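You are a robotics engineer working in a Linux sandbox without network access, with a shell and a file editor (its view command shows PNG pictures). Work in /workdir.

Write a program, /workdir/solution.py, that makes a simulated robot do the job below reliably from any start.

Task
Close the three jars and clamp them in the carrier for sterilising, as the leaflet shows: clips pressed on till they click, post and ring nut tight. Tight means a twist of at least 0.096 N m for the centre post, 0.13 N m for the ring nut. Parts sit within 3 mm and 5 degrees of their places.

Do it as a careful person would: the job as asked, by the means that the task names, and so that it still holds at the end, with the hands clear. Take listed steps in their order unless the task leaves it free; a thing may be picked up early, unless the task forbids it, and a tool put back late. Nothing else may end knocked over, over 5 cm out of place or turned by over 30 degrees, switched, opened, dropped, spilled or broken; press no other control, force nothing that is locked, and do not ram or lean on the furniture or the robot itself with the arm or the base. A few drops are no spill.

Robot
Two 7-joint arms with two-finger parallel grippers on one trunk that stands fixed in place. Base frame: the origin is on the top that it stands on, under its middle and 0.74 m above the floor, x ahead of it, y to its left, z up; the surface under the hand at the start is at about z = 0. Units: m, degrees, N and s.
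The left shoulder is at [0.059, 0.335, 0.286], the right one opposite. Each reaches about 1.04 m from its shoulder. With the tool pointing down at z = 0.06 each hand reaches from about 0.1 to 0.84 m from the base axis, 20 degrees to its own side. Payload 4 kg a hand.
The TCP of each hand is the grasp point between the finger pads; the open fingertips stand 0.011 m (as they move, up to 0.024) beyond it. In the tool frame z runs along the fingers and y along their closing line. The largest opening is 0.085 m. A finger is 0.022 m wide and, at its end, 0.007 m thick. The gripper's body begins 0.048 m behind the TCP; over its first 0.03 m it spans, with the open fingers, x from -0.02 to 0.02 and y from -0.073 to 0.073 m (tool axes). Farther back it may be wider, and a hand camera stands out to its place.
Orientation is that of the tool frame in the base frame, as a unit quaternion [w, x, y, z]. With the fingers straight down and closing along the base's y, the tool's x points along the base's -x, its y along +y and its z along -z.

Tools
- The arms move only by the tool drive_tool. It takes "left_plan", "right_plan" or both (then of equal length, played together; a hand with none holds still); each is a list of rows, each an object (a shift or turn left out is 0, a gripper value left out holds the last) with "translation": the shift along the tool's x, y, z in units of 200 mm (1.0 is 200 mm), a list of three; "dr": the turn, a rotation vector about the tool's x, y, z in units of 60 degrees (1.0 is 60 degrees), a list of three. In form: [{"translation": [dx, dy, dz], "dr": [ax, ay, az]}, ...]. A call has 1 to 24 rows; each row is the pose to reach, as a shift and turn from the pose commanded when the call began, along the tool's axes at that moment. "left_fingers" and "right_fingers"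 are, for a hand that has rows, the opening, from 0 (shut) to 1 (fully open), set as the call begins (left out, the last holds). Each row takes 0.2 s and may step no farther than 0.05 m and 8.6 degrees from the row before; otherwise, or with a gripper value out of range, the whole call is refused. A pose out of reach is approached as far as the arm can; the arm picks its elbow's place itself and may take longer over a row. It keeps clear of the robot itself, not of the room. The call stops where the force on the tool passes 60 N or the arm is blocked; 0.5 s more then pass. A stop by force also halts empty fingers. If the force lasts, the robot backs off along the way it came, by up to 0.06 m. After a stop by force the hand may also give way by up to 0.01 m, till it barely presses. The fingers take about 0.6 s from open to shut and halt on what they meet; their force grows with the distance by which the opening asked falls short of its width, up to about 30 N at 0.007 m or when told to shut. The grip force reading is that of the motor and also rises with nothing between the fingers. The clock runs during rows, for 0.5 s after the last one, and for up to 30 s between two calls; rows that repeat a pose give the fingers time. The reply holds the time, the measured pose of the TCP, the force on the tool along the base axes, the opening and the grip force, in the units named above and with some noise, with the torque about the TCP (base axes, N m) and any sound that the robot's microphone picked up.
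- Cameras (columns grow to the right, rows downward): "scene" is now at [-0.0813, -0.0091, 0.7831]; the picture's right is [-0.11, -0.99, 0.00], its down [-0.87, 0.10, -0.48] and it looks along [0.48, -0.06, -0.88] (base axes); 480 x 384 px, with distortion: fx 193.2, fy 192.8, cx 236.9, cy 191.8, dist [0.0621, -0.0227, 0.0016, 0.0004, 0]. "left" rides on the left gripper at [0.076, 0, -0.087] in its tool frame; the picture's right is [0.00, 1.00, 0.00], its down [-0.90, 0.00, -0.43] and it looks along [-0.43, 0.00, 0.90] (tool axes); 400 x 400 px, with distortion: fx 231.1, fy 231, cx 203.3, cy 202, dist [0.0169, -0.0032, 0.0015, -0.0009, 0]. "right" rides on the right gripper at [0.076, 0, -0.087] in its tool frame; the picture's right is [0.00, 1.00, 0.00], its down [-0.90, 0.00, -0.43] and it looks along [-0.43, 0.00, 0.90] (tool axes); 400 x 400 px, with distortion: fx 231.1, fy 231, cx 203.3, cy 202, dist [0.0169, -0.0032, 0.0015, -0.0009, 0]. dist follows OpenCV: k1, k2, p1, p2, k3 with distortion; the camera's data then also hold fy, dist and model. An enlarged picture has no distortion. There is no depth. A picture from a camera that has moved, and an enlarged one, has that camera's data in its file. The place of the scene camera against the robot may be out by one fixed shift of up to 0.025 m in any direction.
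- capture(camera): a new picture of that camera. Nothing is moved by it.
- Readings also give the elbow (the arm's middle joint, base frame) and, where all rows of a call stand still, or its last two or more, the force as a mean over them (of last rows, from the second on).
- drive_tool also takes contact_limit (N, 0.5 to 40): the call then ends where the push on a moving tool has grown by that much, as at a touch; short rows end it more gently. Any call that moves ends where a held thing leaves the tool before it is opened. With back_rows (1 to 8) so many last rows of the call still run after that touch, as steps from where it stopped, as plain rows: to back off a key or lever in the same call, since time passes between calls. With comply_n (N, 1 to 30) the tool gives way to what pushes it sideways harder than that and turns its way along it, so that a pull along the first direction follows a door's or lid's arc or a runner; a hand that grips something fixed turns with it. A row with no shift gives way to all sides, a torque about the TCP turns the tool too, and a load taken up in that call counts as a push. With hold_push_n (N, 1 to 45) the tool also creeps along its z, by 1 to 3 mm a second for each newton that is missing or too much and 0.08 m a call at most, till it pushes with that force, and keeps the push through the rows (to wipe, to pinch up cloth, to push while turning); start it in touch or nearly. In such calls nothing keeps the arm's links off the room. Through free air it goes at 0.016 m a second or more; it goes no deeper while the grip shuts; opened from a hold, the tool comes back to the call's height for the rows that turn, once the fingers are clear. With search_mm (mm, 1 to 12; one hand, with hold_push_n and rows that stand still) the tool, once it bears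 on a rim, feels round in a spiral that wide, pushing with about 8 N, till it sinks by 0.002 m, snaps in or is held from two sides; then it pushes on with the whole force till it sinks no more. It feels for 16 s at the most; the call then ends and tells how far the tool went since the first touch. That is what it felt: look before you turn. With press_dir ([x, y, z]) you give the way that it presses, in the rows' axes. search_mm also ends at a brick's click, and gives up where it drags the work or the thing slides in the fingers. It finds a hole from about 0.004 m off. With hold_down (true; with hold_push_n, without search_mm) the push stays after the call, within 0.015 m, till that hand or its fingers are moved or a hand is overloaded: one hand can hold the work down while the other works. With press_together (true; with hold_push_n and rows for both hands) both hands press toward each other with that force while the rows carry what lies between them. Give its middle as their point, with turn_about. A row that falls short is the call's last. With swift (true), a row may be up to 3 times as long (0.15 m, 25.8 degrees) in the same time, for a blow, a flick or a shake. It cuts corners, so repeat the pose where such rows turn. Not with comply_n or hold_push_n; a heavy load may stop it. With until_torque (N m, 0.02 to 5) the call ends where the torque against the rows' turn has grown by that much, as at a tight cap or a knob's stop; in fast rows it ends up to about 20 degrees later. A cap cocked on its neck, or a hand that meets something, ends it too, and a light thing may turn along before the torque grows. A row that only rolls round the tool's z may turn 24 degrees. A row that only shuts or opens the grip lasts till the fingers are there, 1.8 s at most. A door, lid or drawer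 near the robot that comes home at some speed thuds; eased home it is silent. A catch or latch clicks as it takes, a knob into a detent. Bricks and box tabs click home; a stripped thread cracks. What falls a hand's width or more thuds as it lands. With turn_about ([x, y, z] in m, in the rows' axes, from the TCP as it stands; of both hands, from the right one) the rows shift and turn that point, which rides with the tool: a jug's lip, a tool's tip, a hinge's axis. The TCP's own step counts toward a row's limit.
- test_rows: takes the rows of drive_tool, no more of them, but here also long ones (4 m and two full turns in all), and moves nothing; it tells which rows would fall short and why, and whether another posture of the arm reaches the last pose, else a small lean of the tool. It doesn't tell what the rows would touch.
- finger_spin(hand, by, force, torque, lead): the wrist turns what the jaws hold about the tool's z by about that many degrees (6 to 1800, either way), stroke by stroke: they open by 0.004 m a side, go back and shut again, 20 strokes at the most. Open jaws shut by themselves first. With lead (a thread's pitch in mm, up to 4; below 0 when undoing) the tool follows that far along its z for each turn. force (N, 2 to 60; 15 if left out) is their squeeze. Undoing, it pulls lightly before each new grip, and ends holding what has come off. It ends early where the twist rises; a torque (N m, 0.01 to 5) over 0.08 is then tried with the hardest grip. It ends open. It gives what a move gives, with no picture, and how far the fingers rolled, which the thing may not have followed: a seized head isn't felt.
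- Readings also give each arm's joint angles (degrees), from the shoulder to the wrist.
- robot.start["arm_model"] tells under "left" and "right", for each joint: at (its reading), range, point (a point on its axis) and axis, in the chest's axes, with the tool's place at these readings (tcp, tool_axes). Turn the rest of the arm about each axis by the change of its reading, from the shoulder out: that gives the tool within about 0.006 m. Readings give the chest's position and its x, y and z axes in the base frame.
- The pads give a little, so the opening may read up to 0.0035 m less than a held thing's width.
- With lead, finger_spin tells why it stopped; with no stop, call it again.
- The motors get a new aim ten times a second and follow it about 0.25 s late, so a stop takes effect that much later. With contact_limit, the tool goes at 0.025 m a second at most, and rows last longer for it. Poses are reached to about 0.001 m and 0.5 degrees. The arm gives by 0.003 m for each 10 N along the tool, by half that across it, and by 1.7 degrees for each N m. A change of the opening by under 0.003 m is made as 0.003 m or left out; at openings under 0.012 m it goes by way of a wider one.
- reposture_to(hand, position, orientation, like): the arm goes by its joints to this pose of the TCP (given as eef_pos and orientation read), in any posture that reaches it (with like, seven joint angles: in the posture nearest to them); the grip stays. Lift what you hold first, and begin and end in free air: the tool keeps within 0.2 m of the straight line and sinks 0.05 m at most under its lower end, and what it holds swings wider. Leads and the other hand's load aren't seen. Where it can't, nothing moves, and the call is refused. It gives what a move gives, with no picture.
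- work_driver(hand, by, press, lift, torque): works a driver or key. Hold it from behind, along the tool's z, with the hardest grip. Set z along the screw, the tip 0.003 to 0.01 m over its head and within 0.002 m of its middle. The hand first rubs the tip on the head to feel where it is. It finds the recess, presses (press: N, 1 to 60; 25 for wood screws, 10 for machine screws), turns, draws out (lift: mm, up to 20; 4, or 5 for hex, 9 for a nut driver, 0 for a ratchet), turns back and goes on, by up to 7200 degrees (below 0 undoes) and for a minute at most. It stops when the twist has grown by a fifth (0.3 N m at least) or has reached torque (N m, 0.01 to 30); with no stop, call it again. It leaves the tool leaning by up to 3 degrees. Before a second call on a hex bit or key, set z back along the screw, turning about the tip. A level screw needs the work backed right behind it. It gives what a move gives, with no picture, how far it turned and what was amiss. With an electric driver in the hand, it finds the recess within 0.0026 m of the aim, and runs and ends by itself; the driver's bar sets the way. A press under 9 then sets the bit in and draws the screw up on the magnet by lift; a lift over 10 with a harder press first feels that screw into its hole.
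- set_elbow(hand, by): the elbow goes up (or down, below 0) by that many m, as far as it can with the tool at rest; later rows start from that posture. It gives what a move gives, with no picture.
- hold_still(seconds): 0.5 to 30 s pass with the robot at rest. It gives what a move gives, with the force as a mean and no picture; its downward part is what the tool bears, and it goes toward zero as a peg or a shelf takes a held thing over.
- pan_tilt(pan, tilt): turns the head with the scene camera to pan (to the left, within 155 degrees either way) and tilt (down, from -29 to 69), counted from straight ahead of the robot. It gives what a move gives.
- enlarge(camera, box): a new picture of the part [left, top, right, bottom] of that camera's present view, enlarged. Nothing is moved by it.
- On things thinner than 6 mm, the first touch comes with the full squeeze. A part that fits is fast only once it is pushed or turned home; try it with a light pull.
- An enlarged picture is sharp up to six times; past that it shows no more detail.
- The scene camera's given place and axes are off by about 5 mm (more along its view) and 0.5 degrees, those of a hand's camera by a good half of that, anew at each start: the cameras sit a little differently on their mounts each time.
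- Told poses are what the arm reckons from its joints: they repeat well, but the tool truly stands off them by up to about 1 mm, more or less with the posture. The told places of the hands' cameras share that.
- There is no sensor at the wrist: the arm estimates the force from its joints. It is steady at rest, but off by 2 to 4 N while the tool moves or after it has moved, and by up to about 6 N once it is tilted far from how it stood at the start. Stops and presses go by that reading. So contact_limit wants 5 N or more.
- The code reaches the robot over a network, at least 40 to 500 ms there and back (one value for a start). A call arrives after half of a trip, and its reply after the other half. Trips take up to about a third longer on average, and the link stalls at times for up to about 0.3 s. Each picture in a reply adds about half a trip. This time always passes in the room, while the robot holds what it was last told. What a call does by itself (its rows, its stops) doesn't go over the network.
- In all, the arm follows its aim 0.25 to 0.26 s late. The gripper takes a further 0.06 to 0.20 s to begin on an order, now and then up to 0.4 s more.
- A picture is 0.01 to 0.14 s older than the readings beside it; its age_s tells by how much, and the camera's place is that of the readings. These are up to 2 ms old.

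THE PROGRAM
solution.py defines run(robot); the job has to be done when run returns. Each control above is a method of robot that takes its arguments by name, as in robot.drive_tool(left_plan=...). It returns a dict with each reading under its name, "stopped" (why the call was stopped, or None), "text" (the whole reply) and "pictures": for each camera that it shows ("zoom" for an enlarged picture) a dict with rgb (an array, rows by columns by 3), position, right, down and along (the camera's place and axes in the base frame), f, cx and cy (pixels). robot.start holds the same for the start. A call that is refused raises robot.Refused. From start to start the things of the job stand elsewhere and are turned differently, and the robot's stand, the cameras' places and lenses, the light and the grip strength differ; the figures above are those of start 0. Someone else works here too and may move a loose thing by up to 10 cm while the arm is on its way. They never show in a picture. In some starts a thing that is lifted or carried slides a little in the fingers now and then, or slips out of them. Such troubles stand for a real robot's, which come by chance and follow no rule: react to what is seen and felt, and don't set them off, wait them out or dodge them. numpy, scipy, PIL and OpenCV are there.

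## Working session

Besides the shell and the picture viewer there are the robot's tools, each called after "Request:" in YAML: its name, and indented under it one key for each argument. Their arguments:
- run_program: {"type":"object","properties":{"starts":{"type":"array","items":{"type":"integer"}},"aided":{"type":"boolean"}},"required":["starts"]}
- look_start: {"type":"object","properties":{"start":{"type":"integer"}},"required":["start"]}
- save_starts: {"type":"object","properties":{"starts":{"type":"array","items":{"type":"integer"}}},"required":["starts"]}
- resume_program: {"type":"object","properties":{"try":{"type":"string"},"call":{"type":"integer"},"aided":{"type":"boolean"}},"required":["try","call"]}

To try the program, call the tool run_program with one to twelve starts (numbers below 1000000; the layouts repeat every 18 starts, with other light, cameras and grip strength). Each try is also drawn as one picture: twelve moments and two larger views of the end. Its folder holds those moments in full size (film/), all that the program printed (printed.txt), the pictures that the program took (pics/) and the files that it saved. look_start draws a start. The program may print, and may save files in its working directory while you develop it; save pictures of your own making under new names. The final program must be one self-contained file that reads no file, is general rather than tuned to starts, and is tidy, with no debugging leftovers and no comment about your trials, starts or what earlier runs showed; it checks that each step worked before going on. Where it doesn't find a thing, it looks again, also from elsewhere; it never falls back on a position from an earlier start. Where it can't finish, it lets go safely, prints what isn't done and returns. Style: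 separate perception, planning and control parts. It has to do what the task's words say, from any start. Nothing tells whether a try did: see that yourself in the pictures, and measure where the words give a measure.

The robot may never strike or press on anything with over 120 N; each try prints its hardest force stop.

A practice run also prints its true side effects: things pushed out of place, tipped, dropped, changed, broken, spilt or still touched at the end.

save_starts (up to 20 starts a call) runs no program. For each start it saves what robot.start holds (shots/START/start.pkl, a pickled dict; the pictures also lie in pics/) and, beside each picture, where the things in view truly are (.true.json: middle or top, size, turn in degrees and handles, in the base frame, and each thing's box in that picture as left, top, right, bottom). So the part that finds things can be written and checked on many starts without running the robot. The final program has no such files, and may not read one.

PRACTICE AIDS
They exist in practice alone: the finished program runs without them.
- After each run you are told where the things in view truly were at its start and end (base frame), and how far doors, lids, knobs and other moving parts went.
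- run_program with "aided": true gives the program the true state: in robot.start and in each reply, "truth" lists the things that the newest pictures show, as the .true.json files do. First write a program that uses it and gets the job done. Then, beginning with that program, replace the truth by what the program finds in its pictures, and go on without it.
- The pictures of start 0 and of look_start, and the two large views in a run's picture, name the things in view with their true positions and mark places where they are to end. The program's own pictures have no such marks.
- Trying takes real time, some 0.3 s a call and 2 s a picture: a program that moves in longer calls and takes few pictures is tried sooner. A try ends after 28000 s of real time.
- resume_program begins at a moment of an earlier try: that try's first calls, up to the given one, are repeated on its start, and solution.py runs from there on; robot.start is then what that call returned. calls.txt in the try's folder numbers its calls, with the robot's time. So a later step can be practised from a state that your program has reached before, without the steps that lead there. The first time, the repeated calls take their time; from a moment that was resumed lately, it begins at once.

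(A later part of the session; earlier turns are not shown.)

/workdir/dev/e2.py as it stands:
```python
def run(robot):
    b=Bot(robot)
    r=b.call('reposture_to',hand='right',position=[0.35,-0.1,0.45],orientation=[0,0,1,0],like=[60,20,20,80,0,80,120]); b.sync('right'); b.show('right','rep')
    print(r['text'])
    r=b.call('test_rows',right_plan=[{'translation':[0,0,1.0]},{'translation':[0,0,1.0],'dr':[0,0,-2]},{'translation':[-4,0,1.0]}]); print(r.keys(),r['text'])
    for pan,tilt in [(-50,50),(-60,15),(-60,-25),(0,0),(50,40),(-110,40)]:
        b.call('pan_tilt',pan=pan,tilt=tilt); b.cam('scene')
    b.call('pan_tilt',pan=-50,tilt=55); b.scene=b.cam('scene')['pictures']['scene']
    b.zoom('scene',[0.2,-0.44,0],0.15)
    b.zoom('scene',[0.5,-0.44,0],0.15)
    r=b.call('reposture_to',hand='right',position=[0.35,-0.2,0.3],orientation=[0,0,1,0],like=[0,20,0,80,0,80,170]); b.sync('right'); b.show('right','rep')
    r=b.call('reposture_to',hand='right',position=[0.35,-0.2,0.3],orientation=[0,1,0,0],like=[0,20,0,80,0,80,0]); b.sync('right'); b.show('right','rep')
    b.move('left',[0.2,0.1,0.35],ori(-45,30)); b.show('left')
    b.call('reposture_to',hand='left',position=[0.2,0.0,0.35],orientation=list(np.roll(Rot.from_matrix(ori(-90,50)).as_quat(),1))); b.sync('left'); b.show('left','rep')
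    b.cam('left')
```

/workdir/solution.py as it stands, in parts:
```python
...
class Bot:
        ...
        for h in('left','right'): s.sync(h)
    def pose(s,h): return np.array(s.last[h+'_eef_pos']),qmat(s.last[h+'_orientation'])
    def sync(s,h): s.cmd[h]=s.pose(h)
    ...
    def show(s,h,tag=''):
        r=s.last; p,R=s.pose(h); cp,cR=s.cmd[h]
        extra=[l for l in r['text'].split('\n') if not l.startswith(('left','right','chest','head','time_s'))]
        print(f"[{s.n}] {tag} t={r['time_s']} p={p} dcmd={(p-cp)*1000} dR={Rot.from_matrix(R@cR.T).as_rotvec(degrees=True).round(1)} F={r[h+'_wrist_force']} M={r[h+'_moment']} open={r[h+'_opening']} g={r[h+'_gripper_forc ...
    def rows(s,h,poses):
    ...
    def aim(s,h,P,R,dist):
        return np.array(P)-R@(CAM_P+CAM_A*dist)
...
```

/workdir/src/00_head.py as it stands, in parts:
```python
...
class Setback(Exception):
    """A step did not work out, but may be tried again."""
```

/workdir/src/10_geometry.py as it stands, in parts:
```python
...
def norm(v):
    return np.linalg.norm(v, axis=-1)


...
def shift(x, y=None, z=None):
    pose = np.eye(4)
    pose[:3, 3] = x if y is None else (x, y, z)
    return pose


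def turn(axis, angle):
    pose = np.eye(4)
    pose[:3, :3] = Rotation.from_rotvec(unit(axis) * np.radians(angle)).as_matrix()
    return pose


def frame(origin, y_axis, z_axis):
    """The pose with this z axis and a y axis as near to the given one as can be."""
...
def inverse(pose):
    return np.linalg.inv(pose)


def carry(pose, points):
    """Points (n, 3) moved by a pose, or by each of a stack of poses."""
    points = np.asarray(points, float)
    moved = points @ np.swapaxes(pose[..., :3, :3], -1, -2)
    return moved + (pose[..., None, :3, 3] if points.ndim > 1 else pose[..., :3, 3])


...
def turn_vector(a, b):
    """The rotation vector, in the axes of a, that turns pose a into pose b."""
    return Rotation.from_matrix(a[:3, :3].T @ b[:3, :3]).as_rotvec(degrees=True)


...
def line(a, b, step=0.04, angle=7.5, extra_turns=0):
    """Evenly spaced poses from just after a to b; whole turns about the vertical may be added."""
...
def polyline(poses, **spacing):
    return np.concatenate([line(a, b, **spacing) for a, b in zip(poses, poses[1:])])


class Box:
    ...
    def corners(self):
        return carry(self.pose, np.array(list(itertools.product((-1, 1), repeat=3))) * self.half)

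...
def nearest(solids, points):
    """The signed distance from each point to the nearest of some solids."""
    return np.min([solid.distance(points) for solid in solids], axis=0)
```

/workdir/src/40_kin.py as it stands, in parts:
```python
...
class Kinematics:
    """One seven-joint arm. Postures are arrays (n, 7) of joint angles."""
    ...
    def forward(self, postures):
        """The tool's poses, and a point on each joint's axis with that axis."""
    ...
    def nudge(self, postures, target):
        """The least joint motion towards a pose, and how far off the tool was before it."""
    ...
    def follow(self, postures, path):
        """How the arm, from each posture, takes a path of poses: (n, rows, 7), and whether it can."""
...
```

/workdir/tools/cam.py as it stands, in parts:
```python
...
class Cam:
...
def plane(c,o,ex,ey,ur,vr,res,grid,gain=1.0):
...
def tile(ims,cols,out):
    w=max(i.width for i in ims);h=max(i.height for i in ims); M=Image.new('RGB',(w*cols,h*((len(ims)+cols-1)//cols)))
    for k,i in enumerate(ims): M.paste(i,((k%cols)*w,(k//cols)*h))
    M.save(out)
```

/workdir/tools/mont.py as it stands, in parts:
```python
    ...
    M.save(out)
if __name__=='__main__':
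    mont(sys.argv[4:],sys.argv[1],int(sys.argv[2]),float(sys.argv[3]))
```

```bash
cd /workdir; cat > src/42_space.py <<'E'
# ======================================================================================
# Planning: free space and routes
# ======================================================================================

FULL_OPENING = 0.085


def fingertip(opening):
    """How far the fingertips stand beyond the TCP; they swing forward as they close."""
    link = 57.15 * MM
    sine = opening / (2 * link) - 0.094
    return 11 * MM + link * (np.sqrt(1 - sine ** 2) - 0.759)


def hand_solids(opening):
    """The gripper with its camera and wrist, in the tool frame."""
    half, tip = opening / 2 / MM, fingertip(opening) / MM
    extents = [((-38, 38), (-45, 45), (-70, -145)), ((-42, 42), (-42, 42), (-145, -300)),
               ((38, 112), (-47, 47), (-78, -150))]
    for side in (1, -1):
        extents += [((-11, 11), (side * half, side * (half + 8)), (tip, tip - 22)),
                    ((-13, 13), (side * half, side * (half + 16)), (tip - 22, tip - 42)),
                    ((-20, 20), (side * max(half - 15, 0), side * max(half + 30, 52)), (tip - 42, -60)),
                    ((-20, 20), (0, side * max(half + 30, 64)), (-55, -100))]
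    return [Box(*e, scale=MM) for e in extents]


def booth_solids(board):
    """The furniture round the work board, whose frame lies on the table under the board's middle."""
    leaflet = board @ shift(0.155, 0, 0) @ turn(Y, 36)
    return [Box((-0.21, 0.45), (-0.388, -0.44), (0, 1.0), board),  # side wall
            Box((-0.21, -0.16), (-0.372, -0.44), (0, 1.0), board),  # its front post
            Box((-0.20, -0.11), (-0.44, -0.55), (0.40, 0.78), board),  # towel
            Box((-0.19, -0.12), (-0.44, -1.1), (0.72, 0.78), board),  # towel rail
            Box((0.365, 0.45), (-0.44, 0.65), (0, 1.0), board),  # back wall
            Box((-0.30, 0.45), (-0.46, 0.65), (0.96, 1.1), board),  # roof
            Box((0, 0.2), (-0.39, 0.075), (0, 0.34), leaflet),
            Box((0.01, 0.26), (0.37, 0.62), (0, 0.08), board)]  # cloth


MAST = [Box((-0.15, 0.07), (-0.055, 0.055), (0, 0.06)), Box((-0.15, 0.04), (-0.04, 0.04), (0, 0.9))]


class Load:
    """What a hand is like as it moves: its opening, and the part in it with its pose in the tool frame."""

    def __init__(self, opening, part=None, hold=None):
        self.opening, self.part, self.hold = opening, part, hold
        self.solids = hand_solids(opening)
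        self.corners = np.concatenate([solid.corners() for solid in self.solids])
        self.cargo = carry(hold, part.kind.outline) if part else np.zeros((0, 3))


class Workspace:
    """Everything that an arm has to keep clear of."""

    LINK_BALLS = [(1, 3, share, 0.058) for share in (0.25, 0.45, 0.65, 0.85)] + [(1, 3, 1.0, 0.072)] \
        + [(3, 5, share, 0.052) for share in (0.25, 0.5, 0.75)] + [(3, 5, 1.0, 0.06), (5, 6, 0.5, 0.047), (5, 6, 1.0, 0.044)]
    HAND_BALLS = [(0, 0, -0.1, 0.055), (0, 0, -0.02, 0.055), (0, 0.04, -0.06, 0.04), (0, -0.04, -0.06, 0.04),
                  (0.08, 0, -0.11, 0.055)]

    def __init__(self, arms):
        self.arms, self.parts = arms, []
        self.furniture = list(MAST)
        self.ground = [Box((-0.1, 0.9), (-0.5, 0.6), (-0.1, 0))]

    def furnish(self, board):
        self.furniture = MAST + booth_solids(board)
        self.ground = self.ground[:1] + [Box(*BOARD_EXTENTS, board)]

    def balls(self, arm, postures):
        """The tool's poses, and spheres that cover the arm's links and then its hand."""
        tool, points, _ = arm.kinematics.forward(postures)
        links = [points[:, a] + share * (points[:, b] - points[:, a]) for a, b, share, _ in self.LINK_BALLS]
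        hand = np.array(self.HAND_BALLS)
        centres = np.concatenate([np.stack(links, 1), carry(tool, hand[:, :3])], 1)
        return tool, centres, np.r_[[ball[3] for ball in self.LINK_BALLS], hand[:, 3]]

    def arm_room(self, arm, postures):
        """The clearance of the arm's links from the furniture and the parts, and of all of it from the robot."""
        _, centres, radii = self.balls(arm, postures)
        count = len(self.LINK_BALLS)
        solids = self.furniture + self.ground + [part.bounds() for part in self.standing()]
        room = (nearest(solids, centres[:, :count]) - radii[:count]).min(1)
        for other in self.arms:
            x, y, z = other.kinematics.shoulder
            column = Box((x - 0.06, x + 0.06), (y - 0.07, y + 0.07), (0, z + 0.06))
            room = np.minimum(room, (column.distance(centres[:, 7:]) - radii[7:]).min(1))
            if other is not arm:
                spacing = norm(centres[:, :, None] - self.balls(other, other.posture[None])[1][0])
                room = np.minimum(room, (spacing - radii - radii[:, None]).min((1, 2)) - 0.02)
        own = norm(centres[:, count:, None] - centres[:, None, :4]) - radii[:4] - radii[count:, None]
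        return np.minimum(room, own.min((1, 2)))

    def standing(self, without=()):
        return [part for part in self.parts if part.pose is not None and not part.held and part not in without]

    def hand_room(self, tools, load, without=(), ground=True):
        """The clearance of the hand alone at each of a stack of tool poses."""
        room = nearest(self.furniture + self.ground * ground, carry(tools, load.corners)).min(1)
        for part in self.standing(without):
            near = np.flatnonzero(nearest(load.solids, carry(inverse(tools), part.middle())) < part.kind.radius + 0.03)
            if len(near):
                points = carry(inverse(tools[near]) @ part.pose, part.kind.surface)
                room[near] = np.minimum(room[near], nearest(load.solids, points).min(1))
        return np.minimum(room, 0.03)

    def cargo_room(self, tools, load):
        if not load.part:
            return np.full(len(tools), np.inf)
        solids = self.furniture + self.ground + [part.bounds() for part in self.standing()]
        return nearest(solids, carry(tools, load.cargo)).min(1)

    def room(self, arm, postures, load):
        tools = arm.kinematics.forward(postures)[0]
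        return np.min([self.arm_room(arm, postures), self.hand_room(tools, load), self.cargo_room(tools, load)], axis=0)


def keeps_clear(room, margin):
    """Whether a way keeps a margin. It may begin or end with less, if it gets no worse than there."""
    if room.min() >= margin:
        return True
    tight = np.flatnonzero(room < margin)
    lead = tight[tight == np.arange(len(tight))]
    tail = tight[tight == len(room) - len(tight) + np.arange(len(tight))]
    return (len(np.union1d(lead, tail)) == len(tight)
            and all(room[run].min() > min(room[end], room[-1]) - 2 * MM for run, end in ((lead, 0), (tail, -1)) if len(run)))


class Router:
    """Finds ways for one arm. A route is a list of ("rows", poses) and ("joints", posture)."""

    MARGIN = 0.012
    SLACK = 7
    LIFTS = (0.0, 0.24, 0.32)

    def __init__(self, arm, space):
        self.arm, self.space, self.kinematics = arm, space, arm.kinematics
        self.random = np.random.default_rng(0)

    def able_for(self, postures, legs):
        """The cost of starting the short straight legs of a job from each posture; infinite if it fails."""
        if not len(postures):
            return np.zeros(0)
        trace, able = self.kinematics.follow(postures, polyline([legs[0], *legs], step=0.03))
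        room = self.space.arm_room(self.arm, trace.reshape(-1, 7)).reshape(trace.shape[:2]).min(1)
        slack = self.kinematics.slack(trace).min(1)
        cost = 3 * np.maximum(0, 25 - slack) + 3000 * np.maximum(0, 0.035 - room) + 100 * (postures[:, 5] < -10)
        return np.where(able & (slack > self.SLACK) & (room > 0.005), cost, np.inf)

    def effort(self, pose, start):
        """A quick guess at the cost of reaching a pose from a posture, and the posture that would be taken."""
        postures = self.kinematics.postures(pose, swivel_step=18)
        if not len(postures):
            return np.inf, None
        slack, room = self.kinematics.slack(postures), self.space.arm_room(self.arm, postures)
        cost = (np.abs(postures - start).max(1) + 3 * np.maximum(0, 25 - slack) + 3000 * np.maximum(0, 0.035 - room)
                + 100 * (postures[:, 5] < -10))
        cost[(slack < self.SLACK + 1) | (room < 0.006)] = np.inf
        return cost.min(), postures[cost.argmin()]

    @staticmethod
    def raised(pose, height):
        return shift(0, 0, max(0, height - pose[2, 3])) @ pose

    def straight(self, start, path, load):
        """The posture in which a path of poses ends, or None if it is not free."""
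        trace, able = self.kinematics.follow(start[None], path)
        trace = np.r_[start[None], trace[0]]
        slack = self.kinematics.slack(trace)
        if not able[0] or slack.min() < min(self.SLACK, slack[0] - 0.5):
            return None
        share = np.array([0, 1 / 3, 2 / 3])[:, None]
        fine = np.r_[(trace[:-1, None] + share * np.diff(trace, axis=0)[:, None]).reshape(-1, 7), trace[-1:]]
        return trace[-1] if keeps_clear(self.space.room(self.arm, fine, load), self.MARGIN) else None

    def by_rows(self, legs, load):
        here, goal = self.arm.aim, legs[0]
        options = []
        for extra, lift in itertools.product((0, -1, 1), self.LIFTS):
            height = max(lift, min(here[2, 3], goal[2, 3]))
            ends = [self.raised(here, height), self.raised(goal, height)]
            pieces = [line(*ends, extra_turns=extra)]
            pieces = [line(here, ends[0])] * (height > here[2, 3] + MM) + pieces + [line(ends[1], goal)] * (height > goal[2, 3] + MM)
            options.append(np.concatenate(pieces))
        for path in sorted(options, key=len):
            end = self.straight(self.arm.posture, path, load) if len(path) < 60 else None
            if end is not None and self.able_for(end[None], legs)[0] < 110:
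                return [("rows", path)]
        return None

    def swing_is_free(self, a, b, load):
        postures = np.linspace(a, b, int(np.abs(b - a).max() / 3) + 2)
        return keeps_clear(self.space.room(self.arm, postures, load), self.MARGIN + 0.006)

    def swings(self, start, goal, load, patience):
        """Postures that lead from start to goal by free joint moves (two random trees that meet)."""
        if self.swing_is_free(start, goal, load):
            return [goal]
        trees = [[[start]], [[goal]]]
        for attempt in range(patience):
            between = start + self.random.uniform() * (goal - start) + self.random.normal(0, 35, 7)
            between = np.clip(between, self.kinematics.low + 10, self.kinematics.high - 10)
            if self.space.room(self.arm, between[None], load)[0] < 0.02:
                continue
            links = []
            for tree in trees:
                ways = sorted(tree, key=lambda way: np.abs(way[-1] - between).sum() + 60 * len(way))[:3]
                links.append(next((way for way in ways if self.swing_is_free(way[-1], between, load)), None))
                if links[-1]:
                    tree.append(links[-1] + [between])
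            if all(links):
                return links[0][1:] + [between] + links[1][::-1]
        return None

    def by_joints(self, legs, load, patience):
        start, route = self.arm.posture, []
        if self.arm.aim[2, 3] < 0.23:
            path = line(self.arm.aim, self.raised(self.arm.aim, 0.25))
            end = self.straight(start, path, load)
            if end is not None:
                start, route = end, [("rows", path)]
        for lift in (0.25, 0.0):
            above = self.raised(legs[0], lift)
            descent = line(above, legs[0])
            postures = self.kinematics.postures(above)
            cost = self.able_for(postures, [above, *legs]) + np.abs(postures - start).max(1)
            for index in np.argsort(cost)[:4]:
                if np.isfinite(cost[index]) and self.straight(postures[index], descent, load) is not None:
                    swings = self.swings(start, postures[index], load, patience)
                    if swings:
                        return route + [("joints", posture) for posture in swings] + [("rows", descent)]
        return None

    def route(self, legs, load, patience=40):
        """A way to the first of some poses, arriving in a posture that can go on through the others."""
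        return self.by_rows(legs, load) or self.by_joints(legs, load, patience)


E
cat > src/50_arm.py <<'E'
# ======================================================================================
# Control: one arm
# ======================================================================================

def read_pose(position, orientation):
    pose = shift(position)
    pose[:3, :3] = Rotation.from_quat(np.roll(orientation, -1)).as_matrix()
    return pose


class Link:
    """The connection to the robot; it keeps the newest readings."""

    def __init__(self, robot):
        self.robot, self.readings = robot, robot.start

    def call(self, name, **arguments):
        reply = getattr(self.robot, name)(**arguments)
        if "left_eef_pos" in reply:
            self.readings = reply
        return reply


class Arm:
    """Moves one arm. aim is the pose last commanded, tool the pose last measured."""

    MAX_ROWS = 24

    def __init__(self, link, side):
        self.link, self.side = link, side
        start = link.robot.start
        chest = frame(start["chest position"], *start["chest axes"][1:])
        self.kinematics = Kinematics(start["arm_model"][side], chest)
        self.aim = self.tool
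        self.load = Load(FULL_OPENING)
        self.router = None

    def reading(self, name):
        return np.array(self.link.readings[f"{self.side}_{name}"])

    @property
    def tool(self):
        return read_pose(self.reading("eef_pos"), self.reading("orientation"))

    @property
    def posture(self):
        return self.reading("joint angles")

    @property
    def opening(self):
        return float(self.reading("opening"))

    @property
    def force(self):
        return self.reading("wrist_force")

    def drive(self, poses, opening=None, **options):
        """Runs through poses as rows and returns the last reply."""
        for first in range(0, len(poses), self.MAX_ROWS):
            batch = poses[first:first + self.MAX_ROWS]
            options[f"{self.side}_plan"] = [
                {"translation": (carry(inverse(self.aim), pose[:3, 3]) / 0.2).tolist(),
                 "dr": (turn_vector(self.aim, pose) / 60).tolist()} for pose in batch]
            if opening is not None:
                options[f"{self.side}_fingers"] = float(np.clip(opening / FULL_OPENING, 0, 1))
            reply = self.link.call("drive_tool", **options)
            self.aim = batch[-1]
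            distance, angle = gap(self.aim, self.tool)
            if reply["stopped"] or "hold_push_n" in options or distance > 4 * MM or angle > 2:
                self.aim = self.tool
            if reply["stopped"]:
                break
        return reply

    def move(self, pose, step=0.04, settle=0, **options):
        return self.drive(list(line(self.aim, pose, step)) + [pose] * settle, **options)

    def stay(self, rows=2, **options):
        return self.drive([self.aim] * rows, **options)

    def swing(self, posture):
        """Goes to a posture by the joints, in stretches short enough to be taken as planned."""
        start = self.posture
        count = int(np.abs((posture - start) * [1, 1, 1, 1, 1, 1, 0.3]).max() / 70) + 1
        for between in np.linspace(start, posture, count + 1)[1:]:
            pose = self.kinematics.forward(between[None])[0][0]
            quaternion = np.roll(Rotation.from_matrix(pose[:3, :3]).as_quat(), 1)
            try:
                reply = self.link.call("reposture_to", hand=self.side, position=pose[:3, 3].tolist(),
                                       orientation=quaternion.tolist(), like=between.tolist())
            except self.link.robot.Refused as refusal:
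                raise Setback(f"the {self.side} arm could not change its posture: {refusal}") from refusal
            self.aim = self.tool if reply["stopped"] else pose
            if reply["stopped"] or np.abs(self.posture - between).max() > 20:
                raise Setback(f"the {self.side} arm did not take the planned posture")

    def travel(self, route, opening=None):
        for how, where in route:
            if how == "joints":
                self.swing(where)
                continue
            reply = self.drive(where, opening)
            if reply["stopped"] or gap(self.aim, where[-1])[0] > 6 * MM:
                raise Setback(f"the {self.side} arm stopped on its way: {reply['stopped']}")

    def go(self, *legs):
        """Goes to the first pose, in a posture from which the others can be reached in turn."""
        route = self.router.route(legs, self.load)
        if not route:
            raise Setback(f"no free way for the {self.side} arm")
        self.travel(route)

    def true_up(self, pose):
        """Takes out the small error with which the arm has come to rest."""
        for _ in range(2):
            distance, angle = gap(pose, self.tool)
            if distance < 0.45 * MM and angle < 0.4:
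                break
            self.aim = self.tool
            self.move(pose, settle=1)

    def set_opening(self, opening):
        self.stay(1, opening=opening)
        self.load = Load(opening)


E
cat > src/20_parts.py <<'E'
BOARD_TOP = 0.01
BOARD_EXTENTS = ((-0.15, 0.15), (-0.35, 0.35), (0, BOARD_TOP))
E
cat > dev/dbg.py <<'E'
import pickle, time, json
np.set_printoptions(precision=4,suppress=True,linewidth=200)
class Dbg:
    def __init__(s,robot,board=None):
        s.link=Link(robot); s.n=0; call=s.link.call
        def counted(name,**k):
            s.n+=1; r=call(name,**k)
            if r.get('stopped') and 'contact_limit' not in k: print('   !! call',s.n,name,r['stopped'])
            return r
        s.link.call=counted
        s.L,s.R=Arm(s.link,'left'),Arm(s.link,'right')
        s.space=Workspace([s.L,s.R])
        for a in (s.L,s.R): a.router=Router(a,s.space)
        s.space.furnish(board if board is not None else shift(0.365,-0.055,0))
    def show(s,a,tag=''):
        r=s.link.readings
        extra=[l for l in r['text'].split('\n') if not l.startswith(('left','right','chest','head','time_s'))]
        print(f"[{s.n}] {tag} t={r['time_s']} p={a.tool[:3,3]} d={((a.tool-a.aim)[:3,3]*1000).round(1)} F={a.force} M={a.reading('moment')} open={a.opening} g={a.reading('gripper_force')} {extra or ''}")
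    def zoom(s,a,P,rad):
        d=carry(inverse(a.tool),np.array(P,float))-np.array([0.076,0,-0.087])
        z=d@np.array([-0.4312,0,0.9023]); u=203+231*d[1]/z; v=202+231*(d@np.array([-0.9023,0,-0.4312]))/z; k=231*rad/z
        u=np.clip(u,min(k,200),400-min(k,200)); v=np.clip(v,min(k,200),400-min(k,200))
        return s.link.call('enlarge',camera=a.side,box=[int(max(0,u-k)),int(max(0,v-k)),int(min(u+k,400)),int(min(v+k,400))])
    def look(s,a,P,yaw,pitch,dist,rad):
        T=ori([0,0,0],yaw,pitch); T[:3,3]=np.array(P)-T[:3,:3]@(np.array([0.076,0,-0.087])+dist*np.array([-0.4312,0,0.9023]))
        a.go(T); return s.zoom(a,P,rad)
    def tr(s,name,cam='scene',r=None):
        r=r or s.link.call('capture',camera=cam); out=[t for t in r.get('truth',[]) if name in t['name']]
        print('   TRUE',name,[(t['centre'],t.get('yaw'),t.get('tilt'),t.get('foot_top_z')) for t in out]); return out
def ori(p,yaw,pitch=0):
    return shift(np.array(p,float))@turn(Z,yaw)@turn(Y,-pitch)@np.diag([-1.,1,-1,1])
def up(T,d): return shift(0,0,d)@T
E
cat > build.sh <<'E'
#!/bin/bash
# build.sh [experiment file]: without one, the final program
cd /workdir
if [ -n "$1" ]; then cat $(ls src/*.py | grep -v 90_) dev/dbg.py "$@" > solution.py; else cat src/*.py > solution.py; fi
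python3 -m py_compile solution.py && rm -rf __pycache__
E
chmod +x build.sh
cat > dev/e4.py <<'E'
def run(robot):
    b=Dbg(robot); L,R=b.L,b.R
    R.go(ori([0.35,-0.15,0.22],-90))
    b.look(L,[0.35,-0.15,0.28],-90,105,0.33,0.125)
    for w in (0.06,0.02):
        R.set_opening(w); b.show(R,'w')
        b.zoom(L,[0.35,-0.15,0.28],0.125)
    R.go(ori([0.35,-0.15,0.22],-180)); b.zoom(L,[0.35,-0.15,0.31],0.15)
    R.set_opening(0.06); b.zoom(L,[0.35,-0.15,0.26],0.075)
    R.set_opening(0.085); b.zoom(L,[0.35,-0.15,0.26],0.075)
    R.set_opening(0.02); b.zoom(L,[0.35,-0.15,0.26],0.075)
    R.go(ori([0.3,-0.28,0.35],-150))
    L.go(ori([0.255,0.015,0.2],150),ori([0.255,0.015,0.105],150))
    L.move(ori([0.255,0.015,0.105],150),opening=0.04)
    L.stay(1,opening=0); b.show(L,'grip')
    L.move(up(L.aim,0.05),settle=2); b.show(L,'lift'); b.zoom(L,[0.255,0.015,0.13],0.06)
    L.move(ori([0.405,-0.055,0.145],150),settle=2); b.show(L,'hover'); b.tr('post')
    L.move(up(L.aim,-0.03),step=0.003,contact_limit=6); b.show(L,'touch'); b.tr('post')
    L.stay(4,hold_push_n=8,search_mm=5); b.show(L,'search'); b.tr('post')
    for i in range(3):
        r=b.link.call('finger_spin',hand='left',by=1800,force=20,torque=0.15,lead=1.25); L.aim=L.tool; b.show(L,'spin'); b.tr('post'); b.tr('carrier base','left')
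E
./build.sh dev/e4.py
```

```text
(no output)
```

Request:
run_program:
  starts: [0]
  aided: true

```text
start 0: the program crashed; ended at 0 s after 0 calls; force stops 0; side effects: none; picture: runs/008_start0/film.png
truly, at the start (base frame, m): little coulis jar middle [0.247, 0.106, 0.05], turned 169.0 degrees; rubber seal middle [0.269, 0.235, 0.019], turned -90.0 degrees; glass lid middle [0.235, -0.237, 0.018], turned -93.0 degrees; little coulis jar middle [0.371, 0.096, 0.05], turned -8.0 degrees; rubber seal middle [0.365, 0.235, 0.019], turned -90.0 degrees; glass lid middle [0.365, -0.24, 0.018], turned -90.0 degrees; little coulis jar middle [0.47, 0.152, 0.05], turned -179.0 degrees; rubber seal middle [0.461, 0.235, 0.019], turned -90.0 degrees; glass lid middle [0.461, -0.24, 0.018], turned -90.0 degrees; three-armed holder middle [0.278, -0.13, 0.018], turned 90.0 degrees; spring clip middle [0.274, -0.329, 0.017], turned -70.0 degrees; spring clip middle [0.228, -0.355, 0.017], turned 121.0 degrees; spring clip middle [0.453, -0.319, 0.017], turned 83.0 degrees; centre post middle [0.255, 0.015, 0.072], turned -90.0 degrees; ring nut middle [0.212, -0.008, 0.014], turned 88.0 degrees; jar carrier leaflet middle [0.629, -0.204, 0.133], turned -90.0 degrees
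truly, at the end (base frame, m): little coulis jar middle [0.247, 0.106, 0.05], turned 169.0 degrees; rubber seal middle [0.269, 0.235, 0.019], turned -90.0 degrees; glass lid middle [0.235, -0.237, 0.018], turned -93.0 degrees; little coulis jar middle [0.371, 0.096, 0.05], turned -8.0 degrees; rubber seal middle [0.365, 0.235, 0.019], turned -90.0 degrees; glass lid middle [0.365, -0.24, 0.018], turned -90.0 degrees; little coulis jar middle [0.47, 0.152, 0.05], turned -179.0 degrees; rubber seal middle [0.461, 0.235, 0.019], turned -90.0 degrees; glass lid middle [0.461, -0.24, 0.018], turned -90.0 degrees; three-armed holder middle [0.278, -0.13, 0.018], turned 90.0 degrees; spring clip middle [0.274, -0.329, 0.017], turned -70.0 degrees; spring clip middle [0.228, -0.355, 0.017], turned 121.0 degrees; spring clip middle [0.453, -0.319, 0.017], turned 83.0 degrees; centre post middle [0.255, 0.015, 0.072], turned -90.0 degrees; ring nut middle [0.212, -0.008, 0.014], turned 88.0 degrees; jar carrier leaflet middle [0.629, -0.204, 0.133], turned -90.0 degrees
Traceback (most recent call last):
  File "solution.py", line 646, in run
    R.go(ori([0.35,-0.15,0.22],-90))
    ~~~~^^^^^^^^^^^^^^^^^^^^^^^^^^^^
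  File "solution.py", line 593, in go
    route = self.router.route(legs, self.load)
  File "solution.py", line 483, in route
    return self.by_rows(legs, load) or self.by_joints(legs, load, patience)
           ~~~~~~~~~~~~^^^^^^^^^^^^
  File "solution.py", line 430, in by_rows
    pieces = [line(here, ends[0])] * (height > here[2, 3] + MM) + pieces + [line(ends[1], goal)] * (height > goal[2, 3] + MM)
             ~~~~~~~~~~~~~~~~~~~~~~^~~~~~~~~~~~~~~~~~~~~~~~~~~~
TypeError: can't multiply sequence by non-int of type 'numpy.bool'
```

```bash
cd /workdir; python3 - <<'E'
import re
s=open('src/42_space.py').read()
s=s.replace("""            ends = [self.raised(here, height), self.raised(goal, height)]
            pieces = [line(*ends, extra_turns=extra)]
            pieces = [line(here, ends[0])] * (height > here[2, 3] + MM) + pieces + [line(ends[1], goal)] * (height > goal[2, 3] + MM)
            options.append(np.concatenate(pieces))
""","""            top, over = self.raised(here, height), self.raised(goal, height)
            rise = line(here, top) if height > here[2, 3] else []
            fall = line(over, goal) if height > goal[2, 3] else []
            options.append(np.array([*rise, *line(top, over, extra_turns=extra), *fall]))
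""")
open('src/42_space.py','w').write(s)
E
cat > tools/mock.py <<'E'
"""Kinematic stand-in for the robot: python3 tools/mock.py START"""
import pickle,sys,time,numpy as np
from scipy.spatial.transform import Rotation
class Mock:
    class Refused(Exception): pass
    def __init__(s,start,G,verbose=False):
        s.G=G; s.start=pickle.load(open(f'/workdir/shots/{start}/start.pkl','rb')); s.t=0; s.verbose=verbose; s.calls=0
        import json
        s.start['truth']=json.load(open(f'/workdir/shots/{start}/pics/000_scene.true.json'))['things']
        s.k={h:G['Kinematics'](s.start['arm_model'][h],G['shift'](s.start['chest position'])) for h in('left','right')}
        s.q={h:np.array(s.start[h+'_joint angles']) for h in s.k}; s.open={h:0.085 for h in s.k}
        s.aim={h:s.k[h].forward(s.q[h][None])[0][0] for h in s.k}
    def reply(s,dt):
        s.t+=dt; s.calls+=1; r={'stopped':None,'text':'','time_s':round(s.t,1),'pictures':{},'truth':s.start['truth']}
        for h in s.k:
            T=s.k[h].forward(s.q[h][None])[0][0]
            r.update({h+'_eef_pos':T[:3,3].round(4).tolist(),h+'_orientation':np.roll(Rotation.from_matrix(T[:3,:3]).as_quat(),1).round(3).tolist(),h+'_joint angles':s.q[h].round(1).tolist(),h+'_opening':s.open[h],h+'_wrist_force':[0,0,0],h+'_moment':[0,0,0],h+'_gripper_force':0})
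        return r
    def drive_tool(s,**k):
        for h in s.k:
            if h+'_plan' in k:
                rows=k[h+'_plan']; assert 1<=len(rows)<=24; prev=s.aim[h]; A=prev
                for row in rows:
                    T=A@s.G['twist'](np.r_[np.array(row['translation'])*0.2,np.radians(np.array(row['dr'])*60)])
                    d,a=s.G['gap'](prev,T)
                    if d>0.05 or a>8.6: raise s.Refused(f'step {d} {a}')
                    for _ in range(4): s.q[h]=s.k[h].nudge(s.q[h][None],T)[0][0]
                    if s.k[h].slack(s.q[h])<0: print('MOCK joint limit',h,s.q[h].round())
                    prev=T
                s.aim[h]=prev
                if h+'_fingers' in k: s.open[h]=k[h+'_fingers']*0.085
                if s.verbose: print('   drive',h,len(rows),s.q[h].round())
        return s.reply(0.8+0.2*len(rows))
    def reposture_to(s,hand,position,orientation,like):
        d=np.abs(s.q[hand]-like).max(); s.q[hand]=np.array(like); s.aim[hand]=s.k[hand].forward(s.q[hand][None])[0][0]
        if s.verbose: print('   swing',hand,s.q[hand].round())
        return s.reply(1+d/19)
    def __getattr__(s,n): return lambda **k: s.reply(0.5)
if __name__=='__main__':
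    G={}; exec(compile(open('/workdir/solution.py').read(),'solution.py','exec'),G)
    m=Mock(int(sys.argv[1]),G,len(sys.argv)>2); t=time.time(); G['run'](m); print('MOCK done: cpu %.1f sim %.0f calls %d'%(time.time()-t,m.t,m.calls))
E
./build.sh dev/e4.py; python3 tools/mock.py 0 v 2>&1 | cut -c1-150 | tail -40
```

```text
   drive right 12 [  9.  13. -27. 111.   7.  58.  51.]
Traceback (most recent call last):
  File "/workdir/tools/mock.py", line 41, in <module>
    m=Mock(int(sys.argv[1]),G,len(sys.argv)>2); t=time.time(); G['run'](m); print('MOCK done: cpu %.1f sim %.0f calls %d'%(time.time()-t,m.t,m.calls))
                                                               ~~~~~~~~^^^
  File "solution.py", line 647, in run
    b.look(L,[0.35,-0.15,0.28],-90,105,0.33,0.125)
    ~~~~~~^^^^^^^^^^^^^^^^^^^^^^^^^^^^^^^^^^^^^^^^
  File "solution.py", line 637, in look
    a.go(T); return s.zoom(a,P,rad)
    ~~~~^^^
  File "solution.py", line 595, in go
    raise Setback(f"no free way for the {self.side} arm")
Setback: no free way for the left arm
```

```bash
cd /workdir; sed -i 's/\[0.35,-0.15,0.22\]/[0.45,-0.15,0.32]/g; s/\[0.35,-0.15,0.28\]/[0.45,-0.15,0.38]/g; s/\[0.35,-0.15,0.31\]/[0.45,-0.15,0.41]/g; s/\[0.35,-0.15,0.26\]/[0.45,-0.15,0.36]/g; s/-90,105,0.33/-90,115,0.33/' dev/e4.py; ./build.sh dev/e4.py; python3 tools/mock.py 0 v 2>&1 | cut -c1-150 | grep -v TRUE| tail -32
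```

```text
   drive right 12 [  8.  18. -24.  84.   7.  80.  58.]
Traceback (most recent call last):
  File "/workdir/tools/mock.py", line 41, in <module>
    m=Mock(int(sys.argv[1]),G,len(sys.argv)>2); t=time.time(); G['run'](m); print('MOCK done: cpu %.1f sim %.0f calls %d'%(time.time()-t,m.t,m.calls))
                                                               ~~~~~~~~^^^
  File "solution.py", line 647, in run
    b.look(L,[0.45,-0.15,0.38],-90,115,0.33,0.125)
    ~~~~~~^^^^^^^^^^^^^^^^^^^^^^^^^^^^^^^^^^^^^^^^
  File "solution.py", line 637, in look
    a.go(T); return s.zoom(a,P,rad)
    ~~~~^^^
  File "solution.py", line 595, in go
    raise Setback(f"no free way for the {self.side} arm")
Setback: no free way for the left arm
```

```bash
cd /workdir; cat > /tmp/x.py <<'E'
def run(robot):
    b=Dbg(robot); L,R=b.L,b.R
    R.go(ori([0.45,-0.15,0.32],-90))
    for yaw,pitch in((-90,115),(90,-65),(-90,100),(-70,110)):
      for P in ([0.45,-0.15,0.38],[0.45,-0.15,0.5]):
        T=ori([0,0,0],yaw,pitch); T[:3,3]=np.array(P)-T[:3,:3]@(np.array([0.076,0,-0.087])+0.33*np.array([-0.4312,0,0.9023]))
        Q=L.kinematics.postures(T); print(yaw,pitch,T[:3,3],len(Q))
        if len(Q): print(Q.round()[:5],L.kinematics.slack(Q).round()[:10],b.space.arm_room(L,Q)[:10])
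E
./build.sh /tmp/x.py; python3 tools/mock.py 0 v
```

```text
   drive right 12 [  8.  18. -24.  84.   7.  80.  58.]
-90 115 [0.45   0.013  0.2308] 21
[[  1.  73.  -5. 109. -92. 110.   2.]
 [ -7.  74. -16. 109. -87.  99.   2.]
 [-15.  78. -27. 109. -82.  88.   1.]
 [-22.  82. -37. 109. -77.  77.  -1.]
 [-28.  88. -46. 108. -71.  67.  -4.]] [ 7. 18. 29. 36. 37. 32. 24. 17.  3. 10.] [-0.0306 -0.0306 -0.0306 -0.0306 -0.0306 -0.0306 -0.0306 -0.0306 -0.0306 -0.0306]
-90 115 [0.45   0.013  0.3508] 30
[[  0.  55.  -7. 116. -97. 109.  -9.]
 [-10.  57. -21. 116. -93.  97.  -8.]
 [-18.  62. -34. 116. -89.  86.  -8.]
 [-25.  67. -45. 115. -85.  74.  -8.]
 [-31.  74. -56. 115. -80.  63.  -9.]] [ 8. 20. 29. 30. 30. 30. 30. 28.  4.  3.] [0.0035 0.0035 0.0035 0.0035 0.0035 0.0035 0.0035 0.0035 0.0035 0.0035]
90 -65 [0.45   0.013  0.5292] 46
[[ 61.  27.  88.  88. -90. 113. 101.]
 [ 58.  20.  74.  88. -82. 104. 100.]
 [ 47.  14.  55.  88. -76.  95.  99.]
 [ 23.  11.  22.  87. -69.  87.  96.]
 [-12.  12. -22.  86. -61.  78.  92.]] [ 4. 13. 22. 30. 39. 47. 54. 59. 60. 60.] [0.0181 0.0181 0.0181 0.0181 0.0181 0.0181 0.0181 0.0181 0.0181 0.0181]
90 -65 [0.45   0.013  0.6492] 44
[[ 53.  23.  82.  64. -96. 116.  78.]
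 [ 48.  18.  67.  64. -86. 108.  78.]
 [ 37.  14.  46.  64. -78. 101.  77.]
 [ 18.  12.  18.  63. -69.  95.  75.]
 [ -7.  13. -17.  62. -60.  89.  72.]] [ 1.  9. 16. 22. 28. 34. 39. 43. 46. 47.] [0.0487 0.0487 0.0487 0.0487 0.0487 0.0487 0.0487 0.0487 0.0487 0.0487]
-90 100 [0.45   0.046  0.2781] 34
[[  2.  54.   8. 117. -90. 106.  -9.]
 [ -8.  54.  -7. 117. -87.  95. -10.]
 [-18.  57. -21. 116. -83.  84. -11.]
 [-27.  61. -34. 116. -78.  72. -12.]
 [-34.  67. -46. 116. -73.  61. -15.]] [11. 22. 29. 29. 29. 29. 29. 30. 28.  5.] [0.076 0.076 0.076 0.076 0.076 0.076 0.076 0.076 0.076 0.076]
-90 100 [0.45   0.046  0.3981] 34
[[  4.  36.  10. 117. -94. 106. -27.]
 [-10.  37. -10. 117. -90.  95. -27.]
 [-23.  40. -28. 116. -86.  83. -27.]
 [-33.  46. -44. 116. -82.  72. -29.]
 [-40.  53. -57. 116. -77.  61. -31.]] [11. 22. 29. 29. 29. 29. 29. 30. 30. 11.] [0.0102 0.0102 0.0102 0.0102 0.0102 0.0102 0.0102 0.0102 0.0102 0.0102]
-70 110 [0.39   0.0148 0.2456] 28
[[  -3.   76.  -15.  139. -103.  106.   38.]
 [ -12.   79.  -25.  138. -102.   94.   41.]
 [ -19.   84.  -34.  138. -102.   83.   44.]
 [ -26.   90.  -42.  138. -103.   71.   47.]
 [ -32.   96.  -50.  138. -104.   59.   50.]] [6. 7. 7. 7. 7. 7. 7. 7. 7. 7.] [ 0.0471  0.0471  0.0471  0.0471  0.0471  0.0392 -0.0043  0.0467  0.0467  0.0467]
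-70 110 [0.39   0.0148 0.3656] 6
[[ -35.   88.  -76.  145. -133.   50.   57.]
 [ -36.   97.  -84.  145. -143.   42.   70.]
 [ -29.   71.  -58.  145.   60.  -69. -141.]
 [ -33.   79.  -67.  145.   55.  -59. -133.]
 [ -35.   88.  -76.  145.   48.  -50. -123.]] [0. 0. 0. 0. 0. 0.] [0.0111 0.0111 0.0111 0.0111 0.0111 0.0111]
MOCK done: cpu 0.1 sim 3 calls 1
```

```bash
cd /workdir; sed -i 's/-90,115,0.33/90,-64.5,0.36/' dev/e4.py; ./build.sh dev/e4.py; python3 tools/mock.py 0 v 2>&1 | cut -c1-120 | grep -v TRUE| tail -32
```

```text
   drive right 12 [  8.  18. -24.  84.   7.  80.  58.]
   drive left 15 [-31.  15. -45.  81. -54.  77.  85.]
   drive right 1 [  8.  18. -24.  84.   7.  80.  58.]
[4] w t=8.5 p=[ 0.4498 -0.15    0.3196] d=[-0.2  0.  -0.4] F=[0 0 0] M=[0 0 0] open=0.06 g=0 ['']
   drive right 1 [  8.  18. -24.  84.   7.  80.  58.]
[6] w t=10.0 p=[ 0.4498 -0.15    0.3196] d=[-0.2  0.  -0.4] F=[0 0 0] M=[0 0 0] open=0.02 g=0 ['']
   drive right 12 [ 19.  17.  -7.  84.   2.  79. -27.]
   drive right 1 [ 19.  17.  -7.  84.   2.  79. -27.]
   drive right 1 [ 19.  17.  -7.  84.   2.  79. -27.]
   drive right 1 [ 19.  17.  -7.  84.   2.  79. -27.]
   drive right 6 [  7.  -9.  -3. 107.  -1.  82.  20.]
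   swing left [ 22.  14. -12.  93. -29.  71.  31.]
   swing left [ 76.  12.  22. 105.  -5.  64. -22.]
   drive left 2 [ 75.  16.  21. 110.  -7.  55. -20.]
   drive left 3 [ 72.  26.  18. 118. -13.  38. -15.]
   drive left 1 [ 72.  26.  18. 118. -13.  38. -15.]
[21] grip t=32.0 p=[0.255 0.015 0.105] d=[0. 0. 0.] F=[0 0 0] M=[0 0 0] open=0.0 g=0 ['']
   drive left 4 [ 74.  20.  21. 114. -10.  47. -18.]
[22] lift t=33.6 p=[0.255 0.015 0.155] d=[0. 0. 0.] F=[0 0 0] M=[0 0 0] open=0.0 g=0 ['']
   drive left 7 [ 60.  37.  20.  86. -14.  59.  -7.]
[24] hover t=36.3 p=[ 0.405 -0.055  0.145] d=[0. 0. 0.] F=[0 0 0] M=[0 0 0] open=0.0 g=0 ['']
   drive left 10 [ 60.  40.  19.  88. -15.  55.  -6.]
[26] touch t=39.6 p=[ 0.405 -0.055  0.115] d=[0. 0. 0.] F=[0 0 0] M=[0 0 0] open=0.0 g=0 ['']
   drive left 4 [ 60.  40.  19.  88. -15.  55.  -6.]
[28] search t=41.7 p=[ 0.405 -0.055  0.115] d=[0. 0. 0.] F=[0 0 0] M=[0 0 0] open=0.0 g=0 ['']
[30] spin t=42.7 p=[ 0.405 -0.055  0.115] d=[0. 0. 0.] F=[0 0 0] M=[0 0 0] open=0.0 g=0 ['']
[33] spin t=44.2 p=[ 0.405 -0.055  0.115] d=[0. 0. 0.] F=[0 0 0] M=[0 0 0] open=0.0 g=0 ['']
[36] spin t=45.7 p=[ 0.405 -0.055  0.115] d=[0. 0. 0.] F=[0 0 0] M=[0 0 0] open=0.0 g=0 ['']
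MOCK done: cpu 0.6 sim 47 calls 38
```

Request:
run_program:
  starts: [0]
  aided: true

```text
start 0: the program ran to its end; ended at 179 s after 38 calls; force stops 0; side effects: none; picture: runs/009_start0/film.png
truly, at the start (base frame, m): little coulis jar middle [0.247, 0.106, 0.05], turned 169.0 degrees; rubber seal middle [0.269, 0.235, 0.019], turned -90.0 degrees; glass lid middle [0.235, -0.237, 0.018], turned -93.0 degrees; little coulis jar middle [0.371, 0.096, 0.05], turned -8.0 degrees; rubber seal middle [0.365, 0.235, 0.019], turned -90.0 degrees; glass lid middle [0.365, -0.24, 0.018], turned -90.0 degrees; little coulis jar middle [0.47, 0.152, 0.05], turned -179.0 degrees; rubber seal middle [0.461, 0.235, 0.019], turned -90.0 degrees; glass lid middle [0.461, -0.24, 0.018], turned -90.0 degrees; three-armed holder middle [0.278, -0.13, 0.018], turned 90.0 degrees; spring clip middle [0.274, -0.329, 0.017], turned -70.0 degrees; spring clip middle [0.228, -0.355, 0.017], turned 121.0 degrees; spring clip middle [0.453, -0.319, 0.017], turned 83.0 degrees; centre post middle [0.255, 0.015, 0.072], turned -90.0 degrees; ring nut middle [0.212, -0.008, 0.014], turned 88.0 degrees; jar carrier leaflet middle [0.629, -0.204, 0.133], turned -90.0 degrees
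truly, at the end (base frame, m): little coulis jar middle [0.247, 0.106, 0.05], turned 169.0 degrees; rubber seal middle [0.269, 0.235, 0.019], turned -90.0 degrees; glass lid middle [0.235, -0.237, 0.018], turned -93.0 degrees; little coulis jar middle [0.371, 0.096, 0.05], turned -8.0 degrees; rubber seal middle [0.365, 0.235, 0.019], turned -90.0 degrees; glass lid middle [0.365, -0.24, 0.018], turned -90.0 degrees; little coulis jar middle [0.47, 0.152, 0.05], turned -179.0 degrees; rubber seal middle [0.461, 0.235, 0.019], turned -90.0 degrees; glass lid middle [0.461, -0.24, 0.018], turned -90.0 degrees; three-armed holder middle [0.278, -0.13, 0.018], turned 90.0 degrees; spring clip middle [0.274, -0.329, 0.017], turned -70.0 degrees; spring clip middle [0.228, -0.355, 0.017], turned 121.0 degrees; spring clip middle [0.453, -0.319, 0.017], turned 83.0 degrees; centre post middle [0.403, -0.053, 0.087], turned -84.0 degrees; ring nut middle [0.212, -0.008, 0.014], turned 88.0 degrees; carrier base middle [0.403, -0.053, 0.025], turned -90.0 degrees
.42  0.21] open=0.0204 g=0.0 
[21] grip t=35.8 p=[0.2552 0.0147 0.1049] d=[ 0.2 -0.3 -0.1] F=[ 1.3 -0.8 -2.8] M=[ 0.05  0.16 -0.09] open=0.018 g=29.8 
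[22] lift t=37.5 p=[0.255  0.015  0.1556] d=[0.  0.  0.6] F=[ 0.2 -0.3 -4.8] M=[0.11 0.16 0.05] open=0.018 g=29.7 
[24] hover t=40.4 p=[ 0.405  -0.0553  0.1454] d=[ 0.  -0.3  0.4] F=[ 1.  -0.1 -3.2] M=[-0.04  0.26 -0.02] open=0.018 g=29.2 
   TRUE post [([0.405, -0.055, 0.113], -90.0, 0, [0.05, 0.175])]
[26] touch t=43.6 p=[ 0.4049 -0.055   0.1251] d=[0. 0. 0.] F=[ 1.9 -0.2 -3.9] M=[-0.03  0.24  0.13] open=0.018 g=30.0 ["stopped in row 9 (left hand): the force on the tool changed by as much as was asked; the commanded pose now lies on the row's line, as far along as the tool got"]
   TRUE post [([0.405, -0.055, 0.092], -90.0, 0, [0.03, 0.155])]
   !! call 28 drive_tool stopped in row 4 (left hand): it sank and bears again, or is held from two sides; the commanded pose is now the measured one
[28] search t=50.9 p=[ 0.4024 -0.0529  0.1252] d=[0. 0. 0.] F=[-2.8  2.2 -1.8] M=[0.16 0.17 0.17] open=0.018 g=29.6 ['the left tool went since the first touch: [-0.0028, 0.0021, -0.0001]', 'stopped in row 4 (left hand): it sank and bears again, or is held from two sides; the commanded pose is now the measured one']
   TRUE post [([0.403, -0.053, 0.092], -90.0, 0, [0.03, 0.155])]
[30] spin t=113.5 p=[ 0.4027 -0.0528  0.1224] d=[0. 0. 0.] F=[ 0.6 -0.8 -0.8] M=[0.19 0.18 0.02] open=0.0281 g=0.0 ['fingers rolled: 940.0', 'strokes: 6']
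   TRUE post [([0.403, -0.053, 0.089], 49.0, 0, [0.027, 0.151])]
   TRUE carrier base [([0.403, -0.053, 0.025], -90.0, 0, [0.01, 0.039])]
   !! call 33 finger_spin the twist at the wrist rose to the torque asked for
[33] spin t=165.1 p=[ 0.4032 -0.0528  0.1205] d=[0. 0. 0.] F=[-0.8  0.4 -2.3] M=[0.02 0.03 0.06] open=0.0281 g=0.1 ['fingers rolled: 477.0', 'strokes: 5', 'stopped: the twist at the wrist rose to the torque asked for']
   TRUE post [([0.403, -0.053, 0.087], -86.0, 0, [0.025, 0.15])]
   TRUE carrier base [([0.403, -0.053, 0.025], -90.0, 0, [0.01, 0.039])]
   !! call 36 finger_spin the twist at the wrist rose to the torque asked for
[36] spin t=177.6 p=[ 0.4032 -0.0528  0.1203] d=[0. 0. 0.] F=[-1.   0.1 -2.7] M=[ 0.02 -0.03 -0.02] open=0.0281 g=0.0 ['fingers rolled: 2.0', 'strokes: 2', 'stopped: the twist at the wrist rose to the torque asked for']
   TRUE post [([0.403, -0.053, 0.087], -84.0, 0, [0.025, 0.15])]
   TRUE carrier base [([0.403, -0.053, 0.025], -90.0, 0, [0.01, 0.039])]
```

```bash
cd /workdir; ls runs/009_start0/pics/*zoom.png; python3 - <<'E'
import sys,glob; sys.path.insert(0,'tools')
from cam import *
F=sorted(glob.glob('runs/009_start0/pics/*zoom.png'))
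X=[1,0,0];Y=[0,1,0];Z=[0,0,1]; o=[0.45,-0.15,0.32]
ims=[plane(Cam(F[0]),o,X,Z,(-0.1,0.1),(-0.035,0.165),0.0004,0.01,1.8),
plane(Cam(F[1]),o,X,Z,(-0.1,0.1),(-0.035,0.165),0.0004,0.01,1.8),
plane(Cam(F[2]),o,X,Z,(-0.1,0.1),(-0.035,0.165),0.0004,0.01,1.8),
plane(Cam(F[3]),o,X,Z,(-0.1,0.15),(-0.035,0.215),0.0005,0.01,1.8),
plane(Cam(F[5]),[0.45,-0.12,0.32],X,Z,(-0.06,0.06),(-0.03,0.09),0.00024,0.01,1.8),
Image.open(F[7]).resize((500,500))]
tile(ims,3,'v/a.png')
E
```

```text
runs/009_start0/pics/004_zoom.png
runs/009_start0/pics/006_zoom.png
runs/009_start0/pics/008_zoom.png
runs/009_start0/pics/011_zoom.png
runs/009_start0/pics/013_zoom.png
runs/009_start0/pics/015_zoom.png
runs/009_start0/pics/018_zoom.png
runs/009_start0/pics/028_zoom.png
```

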